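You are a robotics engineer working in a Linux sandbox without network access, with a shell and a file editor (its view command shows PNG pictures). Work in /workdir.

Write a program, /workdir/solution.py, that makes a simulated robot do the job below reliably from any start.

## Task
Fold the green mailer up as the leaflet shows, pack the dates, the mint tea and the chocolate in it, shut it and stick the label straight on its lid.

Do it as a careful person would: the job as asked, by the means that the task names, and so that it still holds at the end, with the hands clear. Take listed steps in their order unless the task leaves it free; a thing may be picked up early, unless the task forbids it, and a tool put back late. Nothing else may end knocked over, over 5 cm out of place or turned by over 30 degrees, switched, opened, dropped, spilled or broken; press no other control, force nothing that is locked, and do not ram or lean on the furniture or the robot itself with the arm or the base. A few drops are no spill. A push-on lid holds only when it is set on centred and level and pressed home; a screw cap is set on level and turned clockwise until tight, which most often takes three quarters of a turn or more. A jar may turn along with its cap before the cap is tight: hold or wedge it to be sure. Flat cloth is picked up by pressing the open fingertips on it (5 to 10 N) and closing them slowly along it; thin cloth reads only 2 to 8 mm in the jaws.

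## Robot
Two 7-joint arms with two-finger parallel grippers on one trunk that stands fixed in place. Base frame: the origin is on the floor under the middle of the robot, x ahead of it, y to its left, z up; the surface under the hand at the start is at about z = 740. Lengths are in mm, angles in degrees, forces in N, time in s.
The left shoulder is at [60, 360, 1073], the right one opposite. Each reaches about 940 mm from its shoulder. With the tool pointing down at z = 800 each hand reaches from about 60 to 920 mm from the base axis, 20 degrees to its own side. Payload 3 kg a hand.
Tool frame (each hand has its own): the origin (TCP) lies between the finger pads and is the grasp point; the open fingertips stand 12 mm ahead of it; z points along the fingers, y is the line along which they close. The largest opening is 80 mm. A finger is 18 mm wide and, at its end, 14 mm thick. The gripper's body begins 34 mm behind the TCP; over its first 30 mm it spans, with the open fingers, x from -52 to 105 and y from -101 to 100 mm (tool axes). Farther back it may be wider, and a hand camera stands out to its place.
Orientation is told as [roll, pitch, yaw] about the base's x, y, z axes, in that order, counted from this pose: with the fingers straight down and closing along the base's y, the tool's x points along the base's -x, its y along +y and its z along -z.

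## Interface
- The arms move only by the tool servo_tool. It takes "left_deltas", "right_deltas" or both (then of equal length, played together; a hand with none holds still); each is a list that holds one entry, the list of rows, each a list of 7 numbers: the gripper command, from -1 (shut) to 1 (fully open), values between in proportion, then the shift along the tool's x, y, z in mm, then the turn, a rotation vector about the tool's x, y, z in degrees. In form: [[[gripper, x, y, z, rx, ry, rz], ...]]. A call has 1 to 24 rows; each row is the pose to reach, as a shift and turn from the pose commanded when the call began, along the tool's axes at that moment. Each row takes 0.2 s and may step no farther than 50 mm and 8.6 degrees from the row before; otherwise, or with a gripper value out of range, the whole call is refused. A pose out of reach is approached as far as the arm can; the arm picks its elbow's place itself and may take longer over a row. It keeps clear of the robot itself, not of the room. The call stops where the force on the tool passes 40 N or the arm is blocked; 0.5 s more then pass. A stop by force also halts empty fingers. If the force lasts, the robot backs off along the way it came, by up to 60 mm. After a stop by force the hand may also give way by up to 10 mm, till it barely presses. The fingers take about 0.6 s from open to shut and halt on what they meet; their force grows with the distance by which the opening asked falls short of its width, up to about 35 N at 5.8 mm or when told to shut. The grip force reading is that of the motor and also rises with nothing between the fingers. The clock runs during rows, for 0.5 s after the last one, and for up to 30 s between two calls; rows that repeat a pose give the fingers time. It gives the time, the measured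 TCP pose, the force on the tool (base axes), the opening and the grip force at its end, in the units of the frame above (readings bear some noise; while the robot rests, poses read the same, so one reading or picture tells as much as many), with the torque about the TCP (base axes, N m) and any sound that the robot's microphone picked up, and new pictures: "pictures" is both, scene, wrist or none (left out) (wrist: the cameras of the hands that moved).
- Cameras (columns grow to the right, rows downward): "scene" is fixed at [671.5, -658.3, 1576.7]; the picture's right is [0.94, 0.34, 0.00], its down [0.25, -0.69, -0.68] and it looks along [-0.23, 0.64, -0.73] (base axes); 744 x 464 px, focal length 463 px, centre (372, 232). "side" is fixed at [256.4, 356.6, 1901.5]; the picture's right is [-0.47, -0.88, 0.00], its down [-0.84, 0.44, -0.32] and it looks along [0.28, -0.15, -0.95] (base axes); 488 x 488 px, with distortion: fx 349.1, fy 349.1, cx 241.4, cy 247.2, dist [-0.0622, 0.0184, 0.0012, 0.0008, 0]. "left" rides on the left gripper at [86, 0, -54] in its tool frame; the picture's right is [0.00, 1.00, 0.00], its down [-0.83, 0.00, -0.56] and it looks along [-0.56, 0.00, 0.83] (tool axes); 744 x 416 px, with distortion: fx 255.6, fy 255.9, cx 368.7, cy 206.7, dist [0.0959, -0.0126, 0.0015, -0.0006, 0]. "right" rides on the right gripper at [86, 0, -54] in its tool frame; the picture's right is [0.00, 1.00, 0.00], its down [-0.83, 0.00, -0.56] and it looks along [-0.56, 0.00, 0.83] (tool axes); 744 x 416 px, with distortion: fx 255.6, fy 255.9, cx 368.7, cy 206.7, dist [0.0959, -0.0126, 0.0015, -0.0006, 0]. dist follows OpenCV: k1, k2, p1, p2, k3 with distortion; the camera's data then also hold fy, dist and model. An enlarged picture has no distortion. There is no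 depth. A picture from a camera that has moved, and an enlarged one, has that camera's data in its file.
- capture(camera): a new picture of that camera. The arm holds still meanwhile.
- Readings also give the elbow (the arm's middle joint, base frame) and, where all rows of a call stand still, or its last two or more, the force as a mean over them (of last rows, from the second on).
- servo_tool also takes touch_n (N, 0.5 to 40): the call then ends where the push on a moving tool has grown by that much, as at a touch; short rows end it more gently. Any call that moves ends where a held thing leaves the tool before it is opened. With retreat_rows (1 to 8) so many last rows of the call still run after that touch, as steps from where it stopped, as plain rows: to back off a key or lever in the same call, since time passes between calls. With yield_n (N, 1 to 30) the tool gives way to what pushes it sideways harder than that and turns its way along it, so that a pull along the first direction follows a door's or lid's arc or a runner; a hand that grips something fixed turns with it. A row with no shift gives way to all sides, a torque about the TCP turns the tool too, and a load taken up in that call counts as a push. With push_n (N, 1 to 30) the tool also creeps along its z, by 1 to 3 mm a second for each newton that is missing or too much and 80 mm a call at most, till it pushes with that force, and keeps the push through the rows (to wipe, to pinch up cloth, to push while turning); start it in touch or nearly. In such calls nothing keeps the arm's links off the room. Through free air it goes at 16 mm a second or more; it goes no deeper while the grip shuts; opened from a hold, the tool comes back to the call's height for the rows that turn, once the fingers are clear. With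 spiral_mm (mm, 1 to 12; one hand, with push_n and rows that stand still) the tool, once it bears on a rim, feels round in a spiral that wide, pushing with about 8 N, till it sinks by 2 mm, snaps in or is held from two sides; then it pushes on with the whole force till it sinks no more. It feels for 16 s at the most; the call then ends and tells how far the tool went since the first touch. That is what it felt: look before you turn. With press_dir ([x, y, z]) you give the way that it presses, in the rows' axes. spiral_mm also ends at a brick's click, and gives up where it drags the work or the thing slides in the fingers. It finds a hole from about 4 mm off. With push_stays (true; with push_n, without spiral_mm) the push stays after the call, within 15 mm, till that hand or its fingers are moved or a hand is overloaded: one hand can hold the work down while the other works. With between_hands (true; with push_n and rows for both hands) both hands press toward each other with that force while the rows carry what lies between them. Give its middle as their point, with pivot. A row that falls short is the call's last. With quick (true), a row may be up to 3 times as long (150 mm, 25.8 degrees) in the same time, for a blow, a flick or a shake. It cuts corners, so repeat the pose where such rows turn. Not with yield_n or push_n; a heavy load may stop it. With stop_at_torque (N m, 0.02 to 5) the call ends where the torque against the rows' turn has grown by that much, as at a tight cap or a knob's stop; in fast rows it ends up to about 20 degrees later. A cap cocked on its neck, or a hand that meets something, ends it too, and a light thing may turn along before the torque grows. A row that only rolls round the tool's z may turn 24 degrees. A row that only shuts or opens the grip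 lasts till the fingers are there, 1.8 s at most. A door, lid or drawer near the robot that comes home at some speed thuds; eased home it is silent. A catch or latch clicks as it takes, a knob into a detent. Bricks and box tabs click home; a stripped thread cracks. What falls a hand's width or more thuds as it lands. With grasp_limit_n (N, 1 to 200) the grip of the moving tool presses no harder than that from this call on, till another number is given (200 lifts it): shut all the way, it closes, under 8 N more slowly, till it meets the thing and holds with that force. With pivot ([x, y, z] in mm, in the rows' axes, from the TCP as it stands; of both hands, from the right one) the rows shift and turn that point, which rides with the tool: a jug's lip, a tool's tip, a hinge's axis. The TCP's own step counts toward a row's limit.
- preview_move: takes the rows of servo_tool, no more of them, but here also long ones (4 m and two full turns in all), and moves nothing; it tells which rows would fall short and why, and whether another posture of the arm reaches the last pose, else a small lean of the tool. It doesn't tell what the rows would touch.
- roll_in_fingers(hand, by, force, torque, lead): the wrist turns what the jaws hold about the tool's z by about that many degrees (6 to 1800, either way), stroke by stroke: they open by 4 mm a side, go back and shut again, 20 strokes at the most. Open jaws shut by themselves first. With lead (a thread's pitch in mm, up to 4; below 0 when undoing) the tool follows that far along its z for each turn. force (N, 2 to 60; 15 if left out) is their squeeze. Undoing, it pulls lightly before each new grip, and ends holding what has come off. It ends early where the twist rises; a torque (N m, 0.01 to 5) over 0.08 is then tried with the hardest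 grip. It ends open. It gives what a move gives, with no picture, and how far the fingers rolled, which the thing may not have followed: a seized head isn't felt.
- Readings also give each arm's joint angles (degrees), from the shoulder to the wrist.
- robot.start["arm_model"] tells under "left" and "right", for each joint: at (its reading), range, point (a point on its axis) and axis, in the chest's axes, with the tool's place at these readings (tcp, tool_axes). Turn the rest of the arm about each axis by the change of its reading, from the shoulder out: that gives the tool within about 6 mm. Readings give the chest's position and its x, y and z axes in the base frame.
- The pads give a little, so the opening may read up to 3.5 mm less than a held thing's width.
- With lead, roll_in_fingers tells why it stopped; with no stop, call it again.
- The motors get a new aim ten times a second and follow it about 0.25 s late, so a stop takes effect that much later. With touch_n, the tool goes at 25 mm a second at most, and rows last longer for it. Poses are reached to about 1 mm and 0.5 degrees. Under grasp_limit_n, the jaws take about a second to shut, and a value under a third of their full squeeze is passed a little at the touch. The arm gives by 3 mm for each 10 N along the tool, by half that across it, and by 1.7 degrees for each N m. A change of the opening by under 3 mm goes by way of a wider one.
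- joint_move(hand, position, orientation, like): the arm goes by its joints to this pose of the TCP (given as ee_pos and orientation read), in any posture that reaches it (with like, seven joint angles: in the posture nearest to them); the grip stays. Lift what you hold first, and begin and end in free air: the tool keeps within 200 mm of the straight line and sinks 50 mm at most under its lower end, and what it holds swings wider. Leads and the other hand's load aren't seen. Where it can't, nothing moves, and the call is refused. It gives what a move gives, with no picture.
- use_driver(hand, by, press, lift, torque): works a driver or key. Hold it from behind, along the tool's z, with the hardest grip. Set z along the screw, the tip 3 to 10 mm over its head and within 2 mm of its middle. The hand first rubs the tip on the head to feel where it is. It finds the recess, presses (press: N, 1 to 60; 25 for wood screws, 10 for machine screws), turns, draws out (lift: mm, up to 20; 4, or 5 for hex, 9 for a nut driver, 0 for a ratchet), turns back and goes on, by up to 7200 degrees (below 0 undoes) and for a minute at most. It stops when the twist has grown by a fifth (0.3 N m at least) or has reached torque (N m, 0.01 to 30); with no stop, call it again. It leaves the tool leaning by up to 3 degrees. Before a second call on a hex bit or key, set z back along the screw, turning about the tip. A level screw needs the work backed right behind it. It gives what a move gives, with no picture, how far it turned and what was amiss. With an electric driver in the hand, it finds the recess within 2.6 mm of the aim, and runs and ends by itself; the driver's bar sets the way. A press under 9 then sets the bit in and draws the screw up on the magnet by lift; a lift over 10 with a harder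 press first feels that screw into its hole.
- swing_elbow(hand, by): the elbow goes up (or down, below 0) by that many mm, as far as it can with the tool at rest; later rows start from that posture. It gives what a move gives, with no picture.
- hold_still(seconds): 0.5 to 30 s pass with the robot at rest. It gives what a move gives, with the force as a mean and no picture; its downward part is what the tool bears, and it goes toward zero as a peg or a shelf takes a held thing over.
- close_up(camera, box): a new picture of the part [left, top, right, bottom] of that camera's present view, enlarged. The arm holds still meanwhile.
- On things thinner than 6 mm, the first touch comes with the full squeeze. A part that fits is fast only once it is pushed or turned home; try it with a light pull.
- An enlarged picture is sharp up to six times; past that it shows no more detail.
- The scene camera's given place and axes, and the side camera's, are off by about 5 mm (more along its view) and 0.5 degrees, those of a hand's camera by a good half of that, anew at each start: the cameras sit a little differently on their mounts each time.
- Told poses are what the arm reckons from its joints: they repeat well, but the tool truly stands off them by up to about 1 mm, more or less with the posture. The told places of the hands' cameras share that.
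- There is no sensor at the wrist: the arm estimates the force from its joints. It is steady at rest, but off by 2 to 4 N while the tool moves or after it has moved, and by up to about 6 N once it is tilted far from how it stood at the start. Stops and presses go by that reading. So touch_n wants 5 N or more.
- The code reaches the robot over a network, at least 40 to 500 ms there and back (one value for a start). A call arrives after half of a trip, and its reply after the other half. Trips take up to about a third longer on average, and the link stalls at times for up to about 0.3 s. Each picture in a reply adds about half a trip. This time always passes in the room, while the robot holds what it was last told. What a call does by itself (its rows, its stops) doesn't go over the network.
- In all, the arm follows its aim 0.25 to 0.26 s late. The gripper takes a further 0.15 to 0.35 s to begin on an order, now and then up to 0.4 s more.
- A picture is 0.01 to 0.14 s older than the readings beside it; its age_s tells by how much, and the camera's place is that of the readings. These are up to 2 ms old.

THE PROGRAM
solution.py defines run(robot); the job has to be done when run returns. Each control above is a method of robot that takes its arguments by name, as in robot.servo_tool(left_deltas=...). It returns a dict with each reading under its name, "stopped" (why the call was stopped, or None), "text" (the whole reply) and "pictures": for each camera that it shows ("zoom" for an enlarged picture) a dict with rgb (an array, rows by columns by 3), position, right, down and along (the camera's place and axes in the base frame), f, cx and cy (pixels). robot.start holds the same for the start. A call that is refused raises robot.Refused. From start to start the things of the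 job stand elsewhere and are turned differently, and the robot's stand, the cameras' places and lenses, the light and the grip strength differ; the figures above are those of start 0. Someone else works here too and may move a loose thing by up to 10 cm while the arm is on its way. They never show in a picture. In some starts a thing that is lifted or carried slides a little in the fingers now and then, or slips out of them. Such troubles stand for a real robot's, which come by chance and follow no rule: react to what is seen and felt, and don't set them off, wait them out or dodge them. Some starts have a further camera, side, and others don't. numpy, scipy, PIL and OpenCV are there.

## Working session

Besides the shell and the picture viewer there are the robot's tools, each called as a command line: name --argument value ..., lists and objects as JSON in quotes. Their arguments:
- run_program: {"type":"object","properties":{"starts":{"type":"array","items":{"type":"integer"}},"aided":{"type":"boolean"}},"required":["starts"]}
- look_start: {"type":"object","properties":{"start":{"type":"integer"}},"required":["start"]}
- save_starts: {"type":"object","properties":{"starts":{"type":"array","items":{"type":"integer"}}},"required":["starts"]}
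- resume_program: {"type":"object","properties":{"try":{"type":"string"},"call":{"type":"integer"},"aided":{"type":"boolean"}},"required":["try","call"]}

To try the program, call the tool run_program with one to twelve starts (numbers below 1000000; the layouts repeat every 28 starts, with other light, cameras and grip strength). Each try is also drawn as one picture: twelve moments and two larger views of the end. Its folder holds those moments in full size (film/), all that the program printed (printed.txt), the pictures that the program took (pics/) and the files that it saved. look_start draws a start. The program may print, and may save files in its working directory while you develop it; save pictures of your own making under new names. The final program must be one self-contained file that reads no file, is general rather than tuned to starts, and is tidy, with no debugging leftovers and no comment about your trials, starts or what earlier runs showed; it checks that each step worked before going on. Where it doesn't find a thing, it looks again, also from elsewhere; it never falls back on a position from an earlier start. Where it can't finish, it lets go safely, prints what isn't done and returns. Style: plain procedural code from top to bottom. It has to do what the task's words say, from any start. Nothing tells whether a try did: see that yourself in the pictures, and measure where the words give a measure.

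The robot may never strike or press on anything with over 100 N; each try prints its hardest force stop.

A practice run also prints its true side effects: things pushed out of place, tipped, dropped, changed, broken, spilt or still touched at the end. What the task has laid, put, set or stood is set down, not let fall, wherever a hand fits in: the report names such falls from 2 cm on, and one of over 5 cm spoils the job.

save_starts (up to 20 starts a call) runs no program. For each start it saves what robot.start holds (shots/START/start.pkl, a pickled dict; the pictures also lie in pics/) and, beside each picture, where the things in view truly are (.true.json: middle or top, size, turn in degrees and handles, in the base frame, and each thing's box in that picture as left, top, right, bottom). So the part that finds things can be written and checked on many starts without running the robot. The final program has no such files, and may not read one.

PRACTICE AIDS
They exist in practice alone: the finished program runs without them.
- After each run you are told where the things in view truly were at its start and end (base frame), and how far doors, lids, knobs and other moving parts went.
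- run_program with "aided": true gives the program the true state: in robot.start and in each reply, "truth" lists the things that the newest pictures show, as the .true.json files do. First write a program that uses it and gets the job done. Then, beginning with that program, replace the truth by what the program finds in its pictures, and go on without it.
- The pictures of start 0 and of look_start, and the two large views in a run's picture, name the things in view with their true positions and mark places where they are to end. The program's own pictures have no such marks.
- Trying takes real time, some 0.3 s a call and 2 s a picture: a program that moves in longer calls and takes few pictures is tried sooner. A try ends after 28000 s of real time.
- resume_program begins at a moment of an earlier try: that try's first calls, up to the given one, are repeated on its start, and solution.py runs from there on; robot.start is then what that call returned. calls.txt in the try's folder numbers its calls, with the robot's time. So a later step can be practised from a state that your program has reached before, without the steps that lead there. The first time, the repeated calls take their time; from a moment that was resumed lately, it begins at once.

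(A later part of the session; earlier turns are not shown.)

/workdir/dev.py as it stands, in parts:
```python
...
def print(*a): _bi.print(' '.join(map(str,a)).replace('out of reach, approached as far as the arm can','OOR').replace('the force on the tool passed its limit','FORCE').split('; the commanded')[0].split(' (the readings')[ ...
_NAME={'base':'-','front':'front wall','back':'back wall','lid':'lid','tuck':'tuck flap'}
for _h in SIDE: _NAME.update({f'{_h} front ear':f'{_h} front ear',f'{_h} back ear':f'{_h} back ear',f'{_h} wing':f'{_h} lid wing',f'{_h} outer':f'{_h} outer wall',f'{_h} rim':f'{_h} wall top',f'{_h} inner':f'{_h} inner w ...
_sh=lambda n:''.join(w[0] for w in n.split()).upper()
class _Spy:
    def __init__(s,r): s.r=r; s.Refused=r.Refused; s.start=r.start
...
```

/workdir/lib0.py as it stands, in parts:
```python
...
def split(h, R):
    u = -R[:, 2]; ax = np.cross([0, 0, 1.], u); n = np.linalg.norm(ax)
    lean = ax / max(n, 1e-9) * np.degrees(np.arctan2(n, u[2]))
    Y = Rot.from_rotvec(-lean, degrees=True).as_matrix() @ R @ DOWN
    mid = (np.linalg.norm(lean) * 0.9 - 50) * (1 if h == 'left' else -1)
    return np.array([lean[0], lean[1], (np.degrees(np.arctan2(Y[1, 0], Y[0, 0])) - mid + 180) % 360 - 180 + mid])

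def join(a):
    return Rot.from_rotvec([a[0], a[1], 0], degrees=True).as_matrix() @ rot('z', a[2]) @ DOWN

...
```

```bash
cd /workdir && cat > x/latch.py <<'E'
import json,sys,glob,numpy as np
from scipy.spatial.transform import Rotation as R
for d in sorted(glob.glob(f'/workdir/runs/{sys.argv[1]}')):
    prev=None; o=[]
    for l in open(d+'/trace.jsonl'):
        r=json.loads(l); t=r.get('truth') or []; t=t['things'] if isinstance(t,dict) else t
        if r['step'] not in (7,10) or not r['where'] or 'latch_side' not in r['where'][-1]: continue
        h='left' if r['step']==7 else 'right'
        T={x['name'][13:]:x['now'] for x in t if 'now' in x}
        cur=(r[h+'_ee_pos'][2]-752,r[h+'_grasp_force'],r[h+'_contact_force'][2],r[h+'_grip_width'],T.get(h+' wall top',0),T.get('back wall',0))
        if cur[2]>17 and prev and prev[2]>3 and cur[1]<prev[1]-3: o.append(h[0]+' z%.0f>%.0f G%.0f>%.0f Fz%.0f>%.0f w%.1f>%.1f T%.0f>%.0f'%tuple(np.c_[prev,cur][:5].ravel())+' B%.0f'%cur[5]+(' CLICK' if r.get('heard') else ''))
        prev=cur
    print(d.split('/')[-1]); print('\n'.join('   '+x for x in o[:int(sys.argv[2])]))
E
python3 x/latch.py '075*' 11
```

```text
075_start28
   l z39>30 G21>8 Fz17>19 w9.2>9.5 T71>90 B87 CLICK
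   r z39>30 G19>8 Fz16>22 w9.2>9.5 T71>90 B0 CLICK
075_start29
   l z38>30 G25>8 Fz14>23 w9.2>9.4 T72>90 B87 CLICK
   r z39>30 G25>8 Fz12>21 w9.0>9.4 T67>89 B0 CLICK
075_start33
   l z38>30 G24>10 Fz16>19 w9.4>9.6 T79>91 B87 CLICK
   r z39>30 G24>9 Fz13>20 w9.1>9.6 T78>90 B0 CLICK
075_start41
   l z39>30 G22>10 Fz20>25 w9.2>9.4 T70>90 B87 CLICK
   r z39>30 G25>8 Fz19>23 w9.2>9.4 T70>90 B0 CLICK
075_start47
   l z36>32 G26>8 Fz7>22 w8.8>9.2 T68>70 B71
   l z34>31 G26>8 Fz4>22 w9.2>9.5 T80>81 B70
075_start49
   l z36>33 G22>8 Fz10>24 w8.9>9.7 T59>57 B76
   l z35>32 G25>8 Fz9>23 w8.9>9.5 T59>59 B77
   l z36>32 G21>6 Fz9>21 w8.9>9.2 T60>60 B77
   l z35>33 G21>7 Fz10>25 w8.9>9.2 T60>61 B78
   l z36>32 G21>7 Fz8>22 w8.9>9.2 T60>62 B78
   l z36>30 G21>8 Fz9>22 w8.9>9.5 T60>81 B87 CLICK
   r z38>30 G25>8 Fz15>23 w9.2>9.7 T73>90 B0 CLICK
   r z30>30 G8>0 Fz23>21 w9.7>15.9 T90>91 B0
075_start50
   l z37>30 G23>8 Fz13>21 w9.1>9.5 T76>90 B86 CLICK
   r z38>30 G33>8 Fz15>24 w9.1>9.5 T78>91 B0 CLICK
075_start51
   l z38>30 G18>9 Fz12>22 w9.2>9.5 T70>91 B87 CLICK
   r z38>29 G25>9 Fz15>18 w9.2>9.5 T76>90 B0 CLICK
075_start52
   l z37>32 G22>9 Fz13>22 w9.0>9.4 T61>69 B80
   l z36>32 G21>9 Fz7>22 w9.0>9.2 T60>72 B86
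075_start53
   l z38>29 G25>8 Fz14>23 w9.2>9.5 T77>90 B86 CLICK
   r z39>30 G28>8 Fz17>22 w9.0>9.5 T69>90 B0 CLICK
075_start54
   l z38>29 G24>9 Fz13>24 w9.0>9.6 T71>90 B87 CLICK
   r z38>30 G20>8 Fz14>22 w9.3>9.6 T78>90 B0 CLICK
075_start55
   l z38>30 G28>8 Fz15>22 w9.2>9.4 T71>90 B87 CLICK
   r z39>30 G25>9 Fz17>22 w9.2>9.4 T71>90 B0 CLICK
```

```bash
cd /workdir && python3 - <<'E'
import json
for l in open('runs/075_start52/trace.jsonl'):
    r=json.loads(l)
    if 183<=r['n']<=194 or r['n'] in(209,210): print(r['n'],r['where'][-1],round(r['clock'],1),round(r['left_ee_pos'][2]-752,1),r['left_grasp_force'],r['left_grip_width'],r['left_contact_force'],r['left_ft_torque'])
    if r['n']==186: print(r['text'][:900])
E
```

```text
183 curl_side_flap:1105 390.9 35.7 23.8 9.1 [1.0, -0.2, 0.3] [0.04, 0.16, -0.15]
184 latch_side_wall:1125 391.9 37.3 24.0 9.0 [0.8, -4.3, -1.1] [0.09, 0.11, -0.1]
185 latch_side_wall:1129 393.3 35.7 23.8 9.0 [-3.1, -1.2, 12.3] [0.0, 0.37, -0.11]
186 latch_side_wall:1130 396.1 35.6 23.8 9.0 [-5.5, 2.0, 20.7] [0.09, 0.22, -0.15]Traceback (most recent call last):
  File "<stdin>", line 5, in <module>
KeyError: 'text'
```

```bash
cd /workdir && cat > x/edge.py <<'E'
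import json,sys,glob,numpy as np
from scipy.spatial.transform import Rotation as R
step=int(sys.argv[2])
for d in sorted(glob.glob(f'/workdir/runs/{sys.argv[1]}')):
    k=0; M=None; o=''
    for l in open(d+'/trace.jsonl'):
        r=json.loads(l); t=r.get('truth') or []; t=t['things'] if isinstance(t,dict) else t
        if r['step']>step: break
        M=next((x for x in t if x['name']=='green mailer'),M)
        if r['step']!=step or not r['where'] or 'lift_by_edge' not in r['where'][-1]:
            if k and not any('lift_by_edge' in w for w in r['where']): print(d.split('_')[-1][5:],o); k=0; o=''
            continue
        k+=1; T={x['name'][13:]:x['now'] for x in t if 'now' in x}; Z=R.from_euler('z',M['yaw']+90,degrees=True).inv()
        tips={h:Z.apply(np.array(r[h+'_ee_pos'])+R.from_euler('xyz',r[h+'_orientation'],degrees=True).apply([0,0,-12])-[*M['centre'][:2],740]) for h in('left','right')}
        if k==1: p=max(tips,key=lambda h:abs(tips[h][0])); q='left' if p=='right' else 'right'; c0=np.array(M['centre']); f0=Z.apply(r[p+'_contact_force']); o=p[0]+' H%.0f'%r[q+'_contact_force'][2]
        elif k<4: o+=' | P(%.0f,%.0f,%.0f)'%tuple(Z.apply(r[p+'_contact_force'])-f0)+' H(%.0f,%.0f,%.0f)'%tuple(Z.apply(r[q+'_contact_force']))+' d%.0f'%Z.apply(M['centre']-c0)[0]+' a%.0f'%T.get(['front wall','back wall'][step-1],-1)+(' STOP '+r['stopped'][11:50] if r.get('stopped') else '')
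E
python3 x/edge.py '07[35]*' 2;  python3 x/edge.py '07[35]*' 1
```

```text
1 r H24 | P(12,-2,-0) H(-7,5,25) d-1 a0 | P(7,0,4) H(-7,5,24) d-1 a38
10 r H23 | P(10,1,1) H(-7,4,24) d0 a0 | P(5,-0,0) H(-8,4,22) d0 a38
11 r H23 | P(11,-2,2) H(-6,5,25) d-1 a0 | P(6,0,2) H(-5,6,24) d-1 a38
12 r H23 | P(10,-2,-0) H(-9,4,23) d0 a0 | P(7,-4,3) H(-9,4,23) d0 a38
13 r H24 | P(12,-0,-1) H(-7,6,24) d-1 a0 | P(8,-0,0) H(-6,5,25) d-1 a38
15 r H22 | P(9,-0,-1) H(-7,8,22) d-1 a0 | P(5,-0,-0) H(-7,7,21) d-1 a38
16 r H24 | P(14,-3,0) H(-9,5,24) d-1 a0 | P(7,-1,3) H(-8,5,24) d-1 a37
17 r H23 | P(8,-1,0) H(-5,2,20) d-1 a0 | P(6,-1,4) H(-6,2,20) d-1 a39
19 r H21 | P(9,-2,-0) H(-7,5,23) d-1 a0 | P(5,-3,2) H(-7,4,22) d-1 a38
4 r H25 | P(11,1,0) H(-10,4,26) d0 a0 | P(6,-3,0) H(-8,4,26) d-1 a38
7 r H24 | P(12,-3,0) H(-9,3,24) d0 a0 | P(7,-2,4) H(-8,4,24) d-1 a38
8 r H24 | P(12,-2,1) H(-7,5,24) d-1 a0 | P(7,-2,5) H(-6,4,23) d-1 a37
28 r H25 | P(12,1,-1) H(-10,4,26) d-1 a0 | P(5,-0,5) H(-9,3,25) d-1 a38
29 r H26 | P(12,-2,1) H(-7,5,26) d-1 a0 | P(7,-2,4) H(-7,4,25) d-1 a38
33 r H24 | P(11,-3,-1) H(-10,4,23) d0 a0 | P(4,-3,1) H(-10,2,23) d-1 a38
41 r H22 | P(10,-3,0) H(-8,4,22) d0 a0 | P(6,-3,4) H(-7,4,21) d-1 a37
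47 r H21 | P(1,-0,-1) H(1,2,-1) d-2 a-0 STOP row 11 (left hand): the force on the to
47 r H24 | P(14,-4,-0) H(-10,8,25) d0 a0 | P(5,-2,1) H(-9,6,24) d0 a32
49 r H22 | P(12,-2,-0) H(-9,3,22) d0 a0 | P(6,-2,1) H(-8,3,21) d-1 a32
50 r H21 | P(10,-1,-1) H(-7,3,22) d0 a0 | P(8,-2,3) H(-7,2,21) d-1 a38
51 r H19 | P(9,-5,0) H(-7,5,19) d-1 a0 | P(4,-1,2) H(-6,5,20) d-1 a38
52 r H22 | P(1,-0,1) H(1,0,2) d-3 a-0 STOP row 11 (left hand): the force on the to
52 r H22 | P(12,-5,-2) H(-6,2,22) d-1 a0 | P(5,-4,-2) H(-6,2,22) d-1 a30
53 r H25 | P(13,-3,1) H(-9,8,25) d-1 a0 | P(8,-1,6) H(-9,6,23) d-1 a38
54 r H20 | P(9,-1,-1) H(-7,1,20) d-1 a0 | P(4,-1,1) H(-8,1,22) d-2 a38
55 r H21 | P(10,-1,1) H(-8,4,22) d-1 a0 | P(6,-2,3) H(-8,4,21) d-1 a38
1 r H25 | P(-17,-0,10) H(-4,4,23) d0 a0 | P(-0,-1,1) H(0,1,5) d3 a1 STOP row 2 (left hand): the force on the too
1 r H21 | P(-18,-2,9) H(0,3,18) d2 a1 | P(-6,-1,3) H(2,3,17) d5 a75
10 r H24 | P(-12,-0,6) H(-2,3,21) d2 a0 | P(-6,1,3) H(1,2,20) d4 a76
11 r H23 | P(-13,-2,7) H(0,6,21) d1 a0 | P(-4,2,2) H(2,4,21) d3 a76
12 l H20 | P(-14,2,5) H(-1,-1,16) d2 a0 | P(-9,5,14) H(2,0,14) d5 a74
13 l H22 | P(-12,3,5) H(-2,-3,22) d2 a0 | P(-5,3,5) H(0,-3,21) d4 a76
15 r H21 | P(-17,-3,8) H(0,6,19) d2 a0 | P(-7,-1,3) H(3,4,17) d5 a77
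16 l H19 | P(-11,1,7) H(-1,-2,16) d2 a0 | P(-8,2,12) H(0,-2,18) d5 a73
17 r H21 | P(-13,-2,7) H(-2,2,21) d2 a0 | P(-6,-1,6) H(2,0,18) d5 a76
19 r H22 | P(-14,-2,6) H(-1,8,19) d1 a0 | P(-7,-3,13) H(4,5,18) d4 a76
4 l H21 | P(-0,-1,-1) H(-4,0,3) d2 a0 STOP row 12 (right hand): the force on the t | P(1,0,-2) H(-4,0,2) d2 a0
4 l H23 | P(-14,1,8) H(-5,2,20) d2 a-0 | P(-9,3,13) H(0,2,18) d7 a72
7 l H21 | P(-13,1,7) H(-0,-4,19) d1 a0 | P(-4,-1,5) H(4,-3,19) d4 a76
8 r H21 | P(-13,0,-1) H(5,-1,20) d1 a0 | P(-7,0,2) H(6,-1,22) d1 a79
28 l H21 | P(-13,-1,-3) H(8,3,22) d1 a0 | P(-3,-1,3) H(8,3,21) d1 a78
29 r H23 | P(-14,-4,9) H(-2,4,20) d1 a0 | P(-4,-1,6) H(1,2,19) d4 a75
33 r H22 | P(-8,-4,2) H(-5,2,19) d2 a-0 | P(-6,-1,3) H(-3,1,19) d3 a75
41 l H22 | P(1,0,-1) H(1,-3,2) d4 a0 STOP row 12 (right hand): the force on the t
41 l H20 | P(-18,2,8) H(2,-4,18) d2 a1 | P(-4,1,4) H(4,-3,17) d5 a76
47 r H21 | P(-14,1,9) H(0,4,20) d1 a0 | P(-0,1,5) H(1,0,4) d4 a0 STOP row 2 (left hand): the force on the too
47 r H25 | P(-17,-2,10) H(-0,7,21) d2 a0 | P(-6,0,5) H(4,5,19) d5 a75
49 l H22 | P(-15,-2,0) H(9,0,22) d0 a0 | P(-5,-2,4) H(9,0,22) d0 a79
50 l H22 | P(-13,-1,7) H(-2,-1,19) d2 a0 | P(-8,4,12) H(2,1,18) d5 a74
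51 l H22 | P(-14,1,10) H(-3,-3,20) d1 a0 | P(-8,1,13) H(2,-2,19) d5 a73
52 l H24 | P(-15,3,8) H(-6,-4,23) d0 a0 | P(-3,1,5) H(-1,-2,21) d4 a76
53 l H21 | P(-9,2,-0) H(-2,-2,16) d3 a-0 | P(-7,-1,2) H(-2,-2,14) d4 a75
54 r H19 | P(-9,-1,6) H(-4,5,17) d2 a0 | P(-2,0,-0) H(-2,3,16) d4 a3
54 r H19 | P(-12,0,6) H(-4,2,18) d3 a3 | P(-5,-0,4) H(-2,1,17) d4 a75
55 r H23 | P(-12,-1,7) H(-1,6,19) d2 a0 | P(-4,-2,6) H(2,2,18) d4 a75
```

```bash
cd /workdir && cat src/20_vision.py; cat t_look.py; for s in 47 49 52 55; do grep -A12 "^#2 \|^#3 " runs/075_start$s/log.txt | grep " B=" | cut -c1-130; echo; done
```

```text
# ---------------------------------------------------------------- the mailer as a hinged sheet

def rectangle(x0, x1, y0, y1):
    return [(x0, y0), (x1, y0), (x1, y1), (x0, y1)]


def mailer_panels():
    """For each panel: the one it hangs on, a point of its crease, the crease's axis, its outline."""
    panels = {
        'base': (None, (51.3, 0), (0, 1), rectangle(-51.3, 51.3, -103, 103)),
        'front': ('base', (-51.3, 0), (0, 1), rectangle(-124.3, -51.3, -100, 100)),
        'back': ('base', (51.3, 0), (0, -1), rectangle(51.3, 124.3, -100, 100)),
        'lid': ('back', (124.3, 0), (0, -1), rectangle(124.3, 223.6, -92, 92)),
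        'tuck': ('lid', (223.6, 0), (0, -1), [(223.6, -87), (268, -87), (283.5, -80.5), (290, -65),
                                              (290, 65), (283.5, 80.5), (268, 87), (223.6, 87)])}
    ear = np.array([(54.5, 100), (122, 100), (120.5, 123), (106, 146.5), (54.5, 146.5)])
    wing = [(126.5, 92), (128, 104), (134, 119), (146, 135.5), (168, 155.5), (195, 155.5), (217, 92)]
    inner = [(-48.5, 183), (48.5, 183), (45.5, 253), (-45.5, 253)]
    for hand, s in SIDE.items():
        for name, parent, y, outline in (
                ('front ear', 'front', 100, ear * [-1, 1]), ('back ear', 'back', 100, ear),
                ('wing', 'lid', 92, wing), ('outer', 'base', 103, rectangle(-52.5, 52.5, 103, 176)),
                ('rim', hand + ' outer', 176, rectangle(-48.5, 48.5, 176, 183)),
                ('inner', hand + ' rim', 183, inner)):
            panels[f'{hand} {name}'] = parent, (0, s * y), (s, 0), np.array(outline) * [1, s]
    return panels


def make_sheet(outlines, half, spacing):
    """Convex panels as half planes, and points along their borders with the outward normals."""
    planes, points, normals, owner = {}, [], [], []
    for name, outline in outlines.items():
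        corners = np.array(outline, float)
        sides = np.roll(corners, -1, axis=0) - corners
        outward = unit_rows(sides[:, ::-1] * [1, -1])
        outward *= np.sign(outward[0] @ (corners[0] - corners.mean(axis=0)))
        planes[name] = outward, (outward * corners).sum(axis=1)
        for corner, side, normal in zip(corners, sides, outward):
            count = int(np.linalg.norm(side) / spacing)
            for i in range(count):
                points.append([*corner + side * (i + 1) / (count + 1), half])
                normals.append([*normal, 0])
                owner.append(name)
    points, normals = np.array(points), np.array(normals)
    beyond = (points + 0.5 * normals)[:, :2]
    crease = np.any([(beyond @ n.T - d).max(axis=1) < 0 for n, d in planes.values()], axis=0)
    return SimpleNamespace(planes=planes, points=points, normals=normals, crease=crease, half=half,
                           owner=np.array([list(planes).index(name) for name in owner]))


def panel_poses(values):
    """The base counts as a fold too: a barely raised lid outweighs it and tips it up."""
    poses = {}
    for name, (parent, crease, axis, _) in PANELS.items():
        fold = turn(axis[0] * values[name], axis[1] * values[name])
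        fold[:3, 3] = [*crease, HALF_CARD] - fold[:3, :3] @ [*crease, HALF_CARD]
        poses[name] = (poses[parent] if parent else mailer(values)) @ fold
    return np.array(list(poses.values()))


PANELS = mailer_panels()
FOLDS = {name: (-45 if 'ear' in name else -9, 111) for name in PANELS if name != 'base'} | {'lid': (-81, 96)}
BOX = make_sheet({name: panel[3] for name, panel in PANELS.items()}, HALF_CARD, 6)
BOX.poses, BOX.colour = panel_poses, 'green'
FRINGE = 0.25  # pixels of a border that the colour masks lose
GRAIN = 0.7    # borders are matched in steps of a pixel, but of no fewer millimetres than this
SEAT = {hand: [f'{hand} camera {i}' for i in range(6)] for hand in SIDE}


# ---------------------------------------------------------------- pictures

def picture(hand):
    """A picture from a hand's camera, with its colours sorted and the hands that may hide things."""
    shot = rig.robot.capture(camera=hand)['pictures'][hand]
    return make_view(hand, shot, {h: (measured(h), opening(h)) for h in SIDE})


def make_view(hand, shot, hands):
    pose = shift(*shot['position'])
    pose[:3, :3] = np.transpose([shot['right'], shot['down'], shot['along']])
    rgb = cv2.GaussianBlur(np.asarray(shot['rgb'], np.float32), (0, 0), 0.6) + 6
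    red, blue = np.log(rgb[..., 0] / rgb[..., 1]), np.log(rgb[..., 2] / rgb[..., 1])
    light = rgb.min(axis=2) / np.percentile(rgb.min(axis=2), 99.8)
    wood = (red > 0.08) & (red - blue > 0.3)
    colours = {
        'green': ramp(-red, 0.02, 0.32) * ramp(-blue, 0, 0.08),
        'white': ramp(light, 0.4, 0.9) * ramp(abs(red - blue), 0.4, 0.15),
        'wood': wood,
        'dates': ramp(red + blue, 0.08, 0.22) * ramp(red, 0.03, 0.1) * ramp(blue, -0.2, -0.1),
        'mint tea': ramp(-red, 0.06, 0.2) * ramp(blue, -0.18, -0.1) * ramp(blue, 0.18, 0.1),
        'chocolate': ramp(red - np.median(np.r_[red[wood], 0.2]), 0.06, 0.13) * ramp(red - blue, 0.4, 0.55)}
    return SimpleNamespace(hand=hand, shot=shot, pose=pose, hands=hands,
                           colours={name: np.float32(mask) for name, mask in colours.items()})


def camera(view, values=known):
    seat = [values[name] for name in SEAT[view.hand]]
    return view.pose @ shift(*seat[:3]) @ turn(*seat[3:])


def project(view, points, values=known):
    """Pixels of points; those outside of the lens's field get a place outside of the picture."""
    shot, local = view.shot, into(camera(view, values), points)
    x, y = np.moveaxis(np.clip(local[..., :2] / np.maximum(local[..., 2:], 1), -1.9, 1.9), -1, 0)
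    k1, k2, p1, p2, k3 = shot.get('dist', np.zeros(5))
    r = np.minimum(x * x + y * y, 4)
    radial = 1 + r * (k1 + r * (k2 + r * k3))
    u = x * radial + 2 * p1 * x * y + p2 * (r + 2 * x * x)
    v = y * radial + 2 * p2 * x * y + p1 * (r + 2 * y * y)
    return np.stack([shot['f'] * u + shot['cx'], shot.get('fy', shot['f']) * v + shot['cy']], axis=-1) - 0.5


def sample(view, colour, pixels):
    return cv2.remap(view.colours[colour], np.float32(pixels), None, cv2.INTER_LINEAR, borderMode=cv2.BORDER_REPLICATE)


def in_picture(view, pixels):
    return np.all((pixels > 4) & (pixels < np.array(view.shot['rgb'].shape[1::-1]) - 5), axis=-1)


def in_sight(view, points):
    """Which points lie within the picture and behind no part of a hand."""
    seen = in_picture(view, project(view, points))
    for hand, (pose, grip) in view.hands.items():
        parts = [((-23, -104, -130), (23, 104, -32)), ((-55, -20, -83), (-25, 20, -42))]
        for s in (1, -1):
            parts += [((-11, s * (grip / 2 - 2), -10), (11, s * (grip / 2 + 18), 15)),
                      ((-13, s * (grip / 2 + 4), -36), (13, s * (grip / 2 + 28), -10))]
        if hand != view.hand:
            parts += [((25, -17, -100), (108, 17, -47)), ((-55, -100, -290), (55, 100, -100))]
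        eye = into(pose, camera(view)[:3, 3])
        rays = into(pose, points) - eye + 1e-9
        for low, high in parts:
            a, b = (low - eye) / rays, (high - eye) / rays
            seen &= np.minimum(a, b).max(axis=-1).clip(0) > np.maximum(a, b).min(axis=-1).clip(None, 1)
    return seen


# ---------------------------------------------------------------- fitting a sheet to pictures

def placed(poses, owner, points):
    return np.einsum('nij,nj->ni', poses[owner, :3, :3], points) + poses[owner, :3, 3]


def crossings(sheet, poses, eye, points):
    """By how far the line of sight to each point misses each panel, and how far ahead of the point."""
    miss, ahead = [], []
    for pose, (normals, offsets) in zip(poses, sheet.planes.values()):
        start = into(pose, eye)
        rays = into(pose, points) - start
        share = (sheet.half - start[2]) / (rays[:, 2] + 1e-9)
        outside = ((start[:2] + share[:, None] * rays[:, :2]) @ normals.T - offsets).max(axis=1)
        miss.append(np.where(share > 0, outside, np.inf))
        ahead.append((1 - share) * np.linalg.norm(rays, axis=1))
    return np.array(miss), np.array(ahead)


def borders(sheet, view, values):
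    """The border points at which the picture should change from the sheet's colour to another."""
    poses, eye = sheet.poses(values), camera(view, values)[:3, 3]
    axes = poses[sheet.owner, :3, :3]
    to_eye = eye - placed(poses, sheet.owner, sheet.points)
    pixel = np.linalg.norm(to_eye, axis=1) / view.shot['f']
    to_eye = np.einsum('nji,nj->ni', axes, unit_rows(to_eye))
    face, edge = to_eye[:, 2], (to_eye * sheet.normals).sum(axis=1)
    points = sheet.points + sheet.half * (
        np.outer(np.sign(face) * np.where(sheet.crease, -edge, 1), [0, 0, 1])
        + (sheet.crease * abs(face))[:, None] * sheet.normals)
    reach = (2.5 * pixel / np.maximum(abs(face), 0.15))[:, None] * sheet.normals
    spots, beside = placed(poses, sheet.owner, points), placed(poses, sheet.owner, points + reach)
    enclosed = np.array([name in rig.latched and 'outer' not in name for name in sheet.planes])
    seen = in_sight(view, spots) & (abs(face) > 0.08) & ~enclosed[sheet.owner]
    other = np.arange(len(poses))[:, None] != sheet.owner
    miss, ahead = crossings(sheet, poses, eye, spots)
    seen &= ~np.any(other & ((miss < 4) & (ahead > 5) | (miss < 0) & (ahead > 0)), axis=0)
    clear = ~np.any(other & (crossings(sheet, poses, eye, beside)[0] < 0), axis=0)
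    seen &= clear | (~sheet.crease & (2 * sheet.half * edge > 1.8 * pixel))
    along = np.cross([0, 0, 1], sheet.normals[seen])
    pixels = project(view, spots[seen], values)
    tangent = project(view, placed(poses, sheet.owner[seen], points[seen] + along), values) - pixels
    outward = unit_rows(tangent[:, ::-1] * [1, -1])
    outward *= np.sign(((project(view, beside[seen], values) - pixels) * outward).sum(axis=1))[:, None]
    return SimpleNamespace(owner=sheet.owner[seen], points=points[seen], pixels=pixels, outward=outward,
                           grain=np.maximum(1, GRAIN / pixel[seen]))


def match(sheet, view, values, reach):
    """The borders with their offsets, in grains, to the nearest step of colour within reach."""
    found = borders(sheet, view, values)
    found.offset = found.strength = np.zeros(len(found.owner))
    if len(found.owner):
        steps = np.arange(-reach - 3, reach + 3.1, 0.25)
        across = np.outer(found.grain, steps)[..., None] * found.outward[:, None]
        lines = sample(view, sheet.colour, found.pixels[:, None] + across)
        drop = ndimage.correlate1d(lines, np.r_[np.ones(10), 0, -np.ones(10)] / 10, axis=1)
        peaks = (drop > 0.35) & (drop == ndimage.maximum_filter1d(drop, 13, axis=1)) & (abs(steps) <= reach)
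        merit = peaks * drop * np.exp(-(steps / reach) ** 2)
        found.offset, found.strength = steps[merit.argmax(axis=1)] + FRINGE, 1.0 * peaks.any(axis=1)
    return found


def agreement(sheet, views, values, tolerance=2.0):
    """For each panel, how many border points find their step of colour, and how many should."""
    hits, counts = np.zeros((2, len(sheet.planes)))
    for view in views:
        found = match(sheet, view, values, tolerance)
        hits += np.bincount(found.owner, found.strength, len(hits))
        counts += np.bincount(found.owner, None, len(hits))
    return hits, counts


def fit(sheet, views, values, spread, reaches=(16, 10, 6, 4, 3)):
    """The values that lay the sheet's borders on the pictures; `spread` tells how far each may be off."""
    names, sigma = list(spread), np.array(list(spread.values()), float)
    first = np.array([values[name] for name in names])
    for reach in reaches:
        found = [match(sheet, view, values, reach) for view in views]
        slopes = []
        for name in names:
            nudged = {**values, name: values[name] + 0.1}
            poses = sheet.poses(nudged)
            slopes.append(np.concatenate([
                ((project(view, placed(poses, f.owner, f.points), nudged) - f.pixels) * f.outward).sum(axis=1)
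                / f.grain for view, f in zip(views, found)]) / 0.1)
        slopes = np.transpose(slopes)
        offset, strength = np.concatenate([[f.offset, f.strength] for f in found], axis=1)
        now, change = np.array([values[name] for name in names]), np.zeros(len(names))
        for scale in reach * np.array([1, 0.6, 0.4, 0.3, 0.25]):
            weighted = slopes.T * (0.2 * strength / (1 + ((offset - slopes @ change) / scale) ** 2) ** 2)
            change = np.linalg.solve(weighted @ slopes + np.diag(sigma ** -2),
                                     weighted @ offset - (now - first) / sigma ** 2)
        values = {**values, **dict(zip(names, now + change))}
    return values

"""t_look.py RUN [first view id] : replay the recorded looks with the present source"""
exec(open('/workdir/ld.py').read())
run_=sys.argv[1]; first=int(sys.argv[2]) if len(sys.argv)>2 else 0; last=int(sys.argv[3]) if len(sys.argv)>3 else 999
R=records(run_); V={i:d for k,i,d in R if k=='view'}; prev=None; T={}; sh=lambda n:''.join(w[0] for w in n.split()).upper()
_m=measure
def measure(*a):
    r=_m(*a); Q.append(f'{r.quality:.2f}({r.merit:.0f}'+''.join(' '+sh(n) for n in r.misfits)+')'); return r
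OUT={}; import os; NUIS=float(os.environ.get("NUIS",1)); GRAIN=float(os.environ.get("GRAIN",GRAIN))
for k,i,d in R:
    if k!='look' or not first<=i<=last: continue
    if prev is None: known.update(d['before'])
    else: known.update({n:v for n,v in d['before'].items() if v!=prev[n]})
    prev=d['after']; T.update(d['truth']); Q=[]
    vs={V[j]['hand']:mkview(V[j]) for j in (i-1,i)}; picture=lambda h:vs[h]
    if 'latched' in d: rig.latched=d['latched']
    else:
        rig.latched=[f'{h} {n}' for h,s in(('left',9),('right',14)) if d['step']>s for n in('outer','rim','inner','front ear','back ear')]
        known.update(dict.fromkeys(rig.latched,90.0))
    doubts=d['doubts']
    if 'latched' not in d and doubts and list(doubts.values())[0]==(-30,105) and d['before'][list(doubts)[0]]!=88: known.update(dict.fromkeys(doubts,27.)); doubts=None
    t=time.time()
    try: look(doubts,**d.get("kw",{}))
    except Setback as e: print('FAIL',e)
    tv=true_values(known,T); OUT[i]=(dict(known),tv)
    print(f"v{i} #{d['step']} {time.time()-t:.1f}s",'>'.join(Q),'err',[round(known[n]-tv[n],1).item() for n in('x','y','yaw')],*[f'{sh(n)}={known[n]:.0f}/{tv[n]:.0f}' for n in NAME if n in (doubts or ()) or abs(known[n]-tv[n])>3 and n not in rig.latched])
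pickle.dump(OUT,open('/tmp/looks.pkl','wb'))
  [63] v23 q.95(238 RO) (567,20,27) err(-0.3,-0.1,-0.4) B=-0 F=45/45
  [108] v37 q.97(141) (517,31,-2) err(-0.5,-0.8,0.3) B=10/8 L=4
  [112] v39 q.98(467) (517,32,-2) err(-1.3,0.2,0.3) tilt10 B=10
  [121] v43 q.99(188) (500,33,-2) err(0.0,0.6,-0.0) tilt5 B=4 F=67/67
  [151] v51 q.96(217) (531,-109,-9) err(-0.1,1.3,-0.1) B=91 LBE=-15/-12 RBE=-16/-12
  T F=42 B=90 L=11 LBE=-12 RBE=-12

  [43] v17 q.94(207) (576,135,-143) err(0.1,-0.3,-0.0) B=0 F=48/48
  [60] v23 q.95(131 RO) (465,77,-75) err(-0.8,-0.7,-0.4) B=0 F=43/46
  [86] v31 q.96(146) (463,29,-1) err(-0.9,0.0,-0.2) B=11/8 L=4
  [90] v33 q.98(466) (463,30,-1) err(-1.6,0.5,-0.2) tilt10 B=10
  [113] v39 q.90(196 B) (461,30,-2) err(-0.7,0.7,0.2) B=92 LBE=-18/-13 RBE=-18/-13
  T B=90 L=11 LBE=-13 RBE=-13

  [41] v17 q.96(209 RO) (407,-33,-27) err(0.4,-0.3,0.1) B=0 F=44/44
  [83] v31 q.97(141) (442,-48,-1) err(-0.7,-0.1,-0.4) B=11/8 L=3
  [87] v33 q.98(476) (443,-48,-1) err(-1.3,0.4,-0.4) tilt9 B=9
  [109] v39 q.96(217) (440,-47,-2) err(-0.6,1.3,-0.0) B=92 LBE=-16/-13 RBE=-18/-13
  T B=90 L=12 LBE=-13 RBE=-13

  [41] v17 q.95(229 RO) (526,-4,16) err(0.6,-1.0,-0.6) B=0 F=45/44
  [65] v25 q.96(141) (482,18,-0) err(-0.1,-1.2,-0.1) B=13/12 L=-2
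  [69] v27 q.97(452) (482,18,-0) err(-0.8,-0.5,-0.1) tilt12 B=12
  T B=12 RW=4
  [78] v31 q.99(243) (466,19,-0) err(0.2,0.2,-0.1) tilt7 B=7 F=65/65
  [107] v39 q.97(224) (490,-18,-3) err(0.5,-0.2,-0.4) B=88 LBE=-15/-12 RBE=-14/-12
  T B=88 LBE=-12 RBE=-12
```

```bash
cd /workdir && grep -A12 "^#22" runs/075_start28/log.txt | cut -c1-170; python3 tf.py 075_start28 22 left L,FW,box "" 14; grep -h -A1 "^#22" runs/075_*/log.txt | grep -o "L=.*"; cat src/30_find.py
```

```text
#22 [478] t=996 pressing the label down
  [480] v123 q.93(342) (473,29,-1) err(0.3,0.3,-0.5) L=87
  label v125 [-0.4, -0.8, -1.8, -0.1, -3.4, -1.0] ('err', [-0.3, 0.0, 1.1], np.float64(-0.5))
  ![487] ['press_label:1473'] stopped in row 7 (left hand): FORCE at 40 N
Setback in pressing the label down: stopped in row 7 (left hand): FORCE at 40 N
  [497] v127 q.91(297) (474,29,-0) err(0.6,0.1,-0.5)
  [499] v129 q.91(302) (474,29,-0) err(0.5,0.1,-0.5) L=86
  label v131 [0.4, -0.7, -1.8, -0.1, -3.2, -1.1] ('err', [-0.2, -0.1, 1.0], np.float64(-0.6))
  [516] v133 q.93(230) (474,29,-0) err(0.6,-0.3,-0.4) L=86/93
The label lies 1.1 degrees off square.
The mailer is folded, packed, shut and labelled.
END t= 1051.6
== 075_start28
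483 1468 (-20,201,166)g80 F(0,1,-1) L=92 FW=86  box [473.0, 29.0] 0.0 0
484 1469 (27,-16,95)g1 F(-3,1,0) L=92 FW=86  box [473.0, 29.0] 0.0 0
485 1473 (27,-16,83)g1 F(-0,1,-1) L=92 FW=86  box [473.0, 29.0] 0.0 0
486 1473 (13,-16,85)g1 F(-2,-0,-0) L=92 FW=86  box [473.0, 29.0] 0.0 0
487 1473 (-0,-16,75)g1 F(-0,-1,-2) L=92 FW=86  box [473.0, 29.0] 0.0 0
488 1473 (7,-16,86)g1 F(-1,-0,-1) L=92 FW=86  box [473.0, 29.0] 0.0 0
490 779 (7,-16,86)g13 F(-1,-0,-1) L=92 FW=86  box [473.0, 29.0] 0.0 0
491 784 (6,-16,195)g13 F(-2,1,-1) L=92 FW=86  box [473.0, 29.0] 0.0 0
492 765 (-18,200,171)g80 F(-2,2,-1) L=92  box [473.0, 29.0] 0.0 0
493 779 (-18,200,171)g80 F(-3,2,-0) L=92  box [473.0, 29.0] 0.0 0
494 784 (-18,200,171)g80 F(-3,2,-0) L=92  box [473.0, 29.0] 0.0 0
495 765 (-18,200,171)g80 F(-2,1,-1)  box [473.0, 29.0] 0.0 0
502 1468 (-18,200,171)g80 F(-3,-0,-1) L=92  box [473.0, 29.0] 0.0 0
503 1469 (28,-16,95)g2 F(-0,-0,-1) L=92 FW=86  box [473.0, 29.0] 0.0 0
L=87
L=86
L=87
L=86
L=87 LI=90/104
L=87 LI=90/94
L=87/93
L=86 RI=90/86
L=87 LI=90/94
L=87 LI=90/95

# ---------------------------------------------------------------- finding things

GOODS = {'dates': (120, 45), 'mint tea': (110, 46), 'chocolate': (120, 42)}
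GOODS_HEIGHT = 16
BOARD_HEIGHT = 9
LABEL_SIZE = 70
FEEDER_HEIGHT = 75
LABEL_SHIFT = [f'label {name}' for name in ('x', 'y', 'z', 'roll', 'pitch', 'yaw')]
LABEL_PINCH = 24.4  # the label's frame lies this far from its middle, level with the fingertips


def label_poses(values):
    offset = [values[name] for name in LABEL_SHIFT]
    return np.array([values['label'] @ shift(*offset[:3]) @ turn(*offset[3:])])


LABEL = make_sheet({'label': rectangle(LABEL_PINCH - 35, LABEL_PINCH + 35, -35, 35)}, 0, 3)
LABEL.poses, LABEL.colour = label_poses, 'white'


def grid(xs, ys, z=0.0):
    return np.stack(np.broadcast_arrays(np.reshape(xs, (-1, 1)), np.reshape(ys, (1, -1)), float(z)), axis=-1)


def search(views, values, span, swing):
    """The mailer's pose at which the pictures are green inside of its outline and not around it."""
    poses = panel_poses(values)
    probes = np.concatenate([placed(poses, BOX.owner, BOX.points + out * BOX.normals)
                             for out in (-25, -10, 10, 25)])[::13]
    signs = [np.where(crossings(BOX, poses, camera(view)[:3, 3], probes)[0].min(axis=0) < 0, 1, -1) for view in views]
    steps = np.arange(-span, span + 1, 15)
    shifts = grid(steps, steps).reshape(-1, 1, 3)
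    trials = []
    for yaw in np.arange(-swing, swing + 1, 6):
        points = out_of(mailer(values) @ turn(z=yaw), into(mailer(values), probes)) + shifts
        merit = 0
        for view, sign in zip(views, signs):
            pixels = project(view, points)
            merit += ((sample(view, 'green', pixels) - 0.3) * in_picture(view, pixels)) @ sign
        trials.append((merit.max(), *shifts[merit.argmax(), 0, :2], yaw))
    _, x, y, yaw = max(trials)
    return {**values, 'x': values['x'] + x, 'y': values['y'] + y, 'yaw': wrap(values['yaw'] + yaw)}


def scan(views, values, name, low, high):
    """The angle of one fold that explains the most borders."""
    trials = []
    for angle in np.arange(low, high + 1, 3.0):
        hits, counts = agreement(BOX, views, {**values, name: angle}, 5)
        trials.append((hits.sum() - 0.3 * counts.sum() - 0.04 * abs(angle - values[name]), angle))
    return max(trials)[1]


def measure(views, values, doubts):
    """Fit the mailer; `doubts` gives the range of each fold that may have changed."""
    spread = {**{name: 2 for name in FOLDS if name not in rig.latched}, 'x': 20, 'y': 20, 'yaw': 8,
              **dict.fromkeys(SEAT['left'][:3] + SEAT['right'][:3], 0.7)}
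    for reaches in ((24, 16, 10, 6), (12, 8, 5, 3)):
        for name, (low, high) in doubts.items():
            values = {**values, name: scan(views, values, name, low, high)}
            spread[name] = np.clip(high - low, 0.01, 10)
        values = fit(BOX, views, values, spread, reaches)
    hits, counts = agreement(BOX, views, values, 3)
    return SimpleNamespace(values={name: values[name] for name in (*PANELS, 'x', 'y', 'yaw')},
                           merit=2 * hits.sum() - counts.sum(), quality=hits.sum() / max(counts.sum(), 60),
                           misfits=[name for name, hit, count in zip(PANELS, hits, counts) if hit < 0.6 * count - 2])


def look(doubts=None, thorough=False):
    """Measure the mailer anew with both cameras; a thorough look also searches for folds that do not fit."""
    views, doubts = [picture(hand) for hand in SIDE], doubts or {}
    best = measure(views, known, doubts)
    if best.quality < 0.75:
        other = measure(views, search(views, known, 120, 30), doubts)
        best = other if other.merit > best.merit + 12 else best
    if thorough and best.misfits:
        suspects = {*best.misfits, *[PANELS[name][0] for name in best.misfits]} - set(rig.latched)
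        other = measure(views, known | best.values, {name: FOLDS[name] for name in FOLDS if name in suspects})
        best = other if other.merit > best.merit + 12 else best
    if best.quality < 0.5:
        raise Setback('the mailer does not look as it should')
    known.update(best.values)


def find_patch(views, colour, size, heights, centre, span):
    """The rectangle of a size that shows a colour best at all heights: its merit and its frame."""
    cell = span / 100
    steps = np.arange(-100, 101) * cell
    votes, chances = 0, 1e-3
    for view in views:
        layers = [grid(centre[0] + steps, centre[1] + steps, known['z'] + height) for height in heights]
        seen = in_sight(view, layers[-1]) / np.linalg.norm(layers[-1] - view.pose[:3, 3], axis=-1) ** 4 * 1e12
        votes += seen * np.min([sample(view, colour, project(view, points)) for points in layers], axis=0)
        chances += seen
    mask = cv2.morphologyEx(votes / chances, cv2.MORPH_CLOSE, disc(5 / cell))
    near = steps[abs(steps) < size[0] * 0.7 + 12]
    trials = []
    for yaw in range(0, 180, 2):
        outside = (abs(into(turn(z=yaw), grid(near, near))[..., :2]) - np.divide(size, 2)).max(axis=-1)
        inside = np.clip(0.5 - outside / cell, 0, 1)
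        around = (outside < 12) - inside
        merit = cv2.filter2D(mask, -1, inside / inside.sum() - around / around.sum(), borderType=cv2.BORDER_REPLICATE)
        trials.append((merit.max(), *steps[list(np.unravel_index(merit.argmax(), merit.shape))], yaw))
    merit, x, y, yaw = max(trials)
    return merit, shift(centre[0] + x, centre[1] + y, known['z'] + heights[0]) @ turn(z=yaw)


def find_good(views, name, centre, span, floor=BOARD_HEIGHT):
    """The frame under the middle of a good, with x along it, or None."""
    merit, frame = find_patch(views, name, GOODS[name], (floor, floor + GOODS_HEIGHT), centre, span)
    return frame if merit > 0.4 else None


def find_label(views, centre, span):
    """The frame of the label at the feeder's height, with x away from the robot, or None."""
    merit, frame = find_patch(views, 'white', (LABEL_SIZE, LABEL_SIZE), [FEEDER_HEIGHT], centre, span)
    if merit < 0.4:
        return None
    return shift(*frame[:3, 3]) @ turn(z=wrap(yaw_of(frame), 0, 90)) @ shift(-LABEL_PINCH, 0, 0)


def fit_label(views, frame, spread):
    """The label's offset from the frame where it should be, and its own frame."""
    values = {**known, 'label': frame, **dict.fromkeys(LABEL_SHIFT, 0.0)}
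    values = fit(LABEL, views, values, dict(zip(LABEL_SHIFT, spread)), (24, 16, 10, 6, 4, 3))
    hits, counts = agreement(LABEL, views, values, 3)
    if hits[0] < 0.5 * max(counts[0], 40):
        raise Setback('the label is not where it should be')
    return [values[name] for name in LABEL_SHIFT], label_poses(values)[0]


def disc(radius):
    return cv2.getStructuringElement(cv2.MORPH_ELLIPSE, (2 * round(radius) + 1,) * 2)


def look_down(frame, x, y, z, yaw, lx, ly):
    """Pictures from both hands, held at mirrored poses."""
    move({hand: [at(x, s * y, z, -s * yaw, lx, s * ly, 80, frame=frame)] for hand, s in SIDE.items()}, wait=3)
    return [picture(hand) for hand in SIDE]


def survey(attempt):
    """Find all things, and on the flat mailer measure how the hands' cameras truly sit."""
    known.update(dict.fromkeys([*PANELS, *SEAT['left'], *SEAT['right']], 0.0), x=520.0, y=0.0, z=TABLE_Z, yaw=0.0)
    high = look_down(mailer(), -60 + 50 * attempt, 330 - 60 * attempt, 340, 0, 20, 0)
    high += look_down(mailer(), 20, 170, 320, 0, 5, 0)
    known.update(fit(BOX, high, search(high, known, 240, 180), {'x': 30, 'y': 30, 'yaw': 10}))
    over = shift(np.clip(known['x'], 470, 560), known['y'] / 2, TABLE_Z)
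    near = look_down(over, 0, 130, 230, 90, 0, 0) + look_down(over, -40, 150, 190, 0, -5, 15)
    spread = {'x': 30, 'y': 30, 'z': 0.5, 'yaw': 10}
    for hand in SIDE:
        spread.update(zip(SEAT[hand], (3, 3, 4, 0.4, 0.4, 0.4)))
    known.update(fit(BOX, high + near, known, spread, (16, 10, 6, 4, 3, 2)))
    for view in high + near:
        hits, counts = agreement(BOX, [view], known)
        if hits.sum() < 0.6 * counts.sum():
            raise Setback('the flat mailer was not found')
    room.places = {name: find_good(high, name, (550, 200), 500) for name in GOODS}
    room.places['label'] = find_label(high, (550, -300), 400)
    for name, frame in room.places.items():
        if frame is None:
            raise Setback(f'the {name} was not found')
    map_room(high + near)
```

```bash
cd /workdir && python3 - <<'E'
import json
last=None
for l in open('runs/075_start28/trace.jsonl'):
    r=json.loads(l); t=r.get('truth') or []; t=t['things'] if isinstance(t,dict) else t
    if r['step']>=21:
        x=[x for x in t if x['name']=='label']
        if x:
            y={k:v for k,v in x[0].items() if k not in('box','boxes','name')}
            if y!=last: print(r['n'],r['where'][-1],y); last=y
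E
```

```text
456 stick_label:1444 {'centre': [514.0, -340.0, 815.0], 'size': [70.0, 70.0, 0.0], 'yaw': -64.0, 'tilt': 0, 'foot_top_z': [815.0, 816.0]}
463 take_label:1428 {'centre': [516.0, -339.0, 832.0], 'size': [70.0, 70.0, 0.0], 'yaw': -64.0, 'tilt': 18, 'foot_top_z': [815.0, 849.0]}
464 take_label:1429 {'centre': [513.0, -352.0, 876.0], 'size': [70.0, 70.0, 0.0], 'yaw': -61.0, 'tilt': 42, 'foot_top_z': [844.0, 908.0]}
465 stick_label:1446 {'centre': [494.0, 14.0, 851.0], 'size': [70.0, 70.0, 0.0], 'yaw': -91.0, 'tilt': 54, 'foot_top_z': [821.0, 882.0]}
467 stick_label:1451 {'centre': [477.0, 13.0, 833.0], 'size': [70.0, 70.0, 0.0], 'yaw': -92.0, 'tilt': 21, 'foot_top_z': [815.0, 850.0]}
468 stick_label:1452 {'centre': [477.0, 13.0, 833.0], 'size': [70.0, 70.0, 0.0], 'yaw': -91.0, 'tilt': 21, 'foot_top_z': [815.0, 850.0]}
469 stick_label:1453 {'centre': [477.0, 13.0, 833.0], 'size': [70.0, 70.0, 0.0], 'yaw': -91.0, 'tilt': 22, 'foot_top_z': [815.0, 850.0]}
470 bear_down:231 {'centre': [476.0, 13.0, 833.0], 'size': [70.0, 70.0, 0.0], 'yaw': -88.0, 'tilt': 24, 'foot_top_z': [815.0, 850.0]}
471 bear_down:231 {'centre': [476.0, 14.0, 833.0], 'size': [70.0, 70.0, 0.0], 'yaw': -87.0, 'tilt': 28, 'foot_top_z': [815.0, 850.0]}
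473 keep_pushing:237 {'centre': [476.0, 14.0, 833.0], 'size': [70.0, 70.0, 0.0], 'yaw': -87.0, 'tilt': 27, 'foot_top_z': [815.0, 850.0]}
474 stick_label:1455 {'centre': [475.0, 14.0, 832.0], 'size': [70.0, 70.0, 0.0], 'yaw': -87.0, 'tilt': 21, 'foot_top_z': [814.0, 850.0]}
475 stick_label:1456 {'centre': [473.0, 13.0, 814.0], 'size': [70.0, 70.0, 0.0], 'yaw': -91.0, 'tilt': 3, 'foot_top_z': [812.0, 816.0]}
485 press_label:1473 {'centre': [474.0, 13.0, 814.0], 'size': [70.0, 70.0, 0.0], 'yaw': -91.0, 'tilt': 3, 'foot_top_z': [812.0, 816.0]}
504 press_label:1473 {'centre': [475.0, 13.0, 814.0], 'size': [70.0, 70.0, 0.0], 'yaw': -91.0, 'tilt': 3, 'foot_top_z': [812.0, 816.0]}
```

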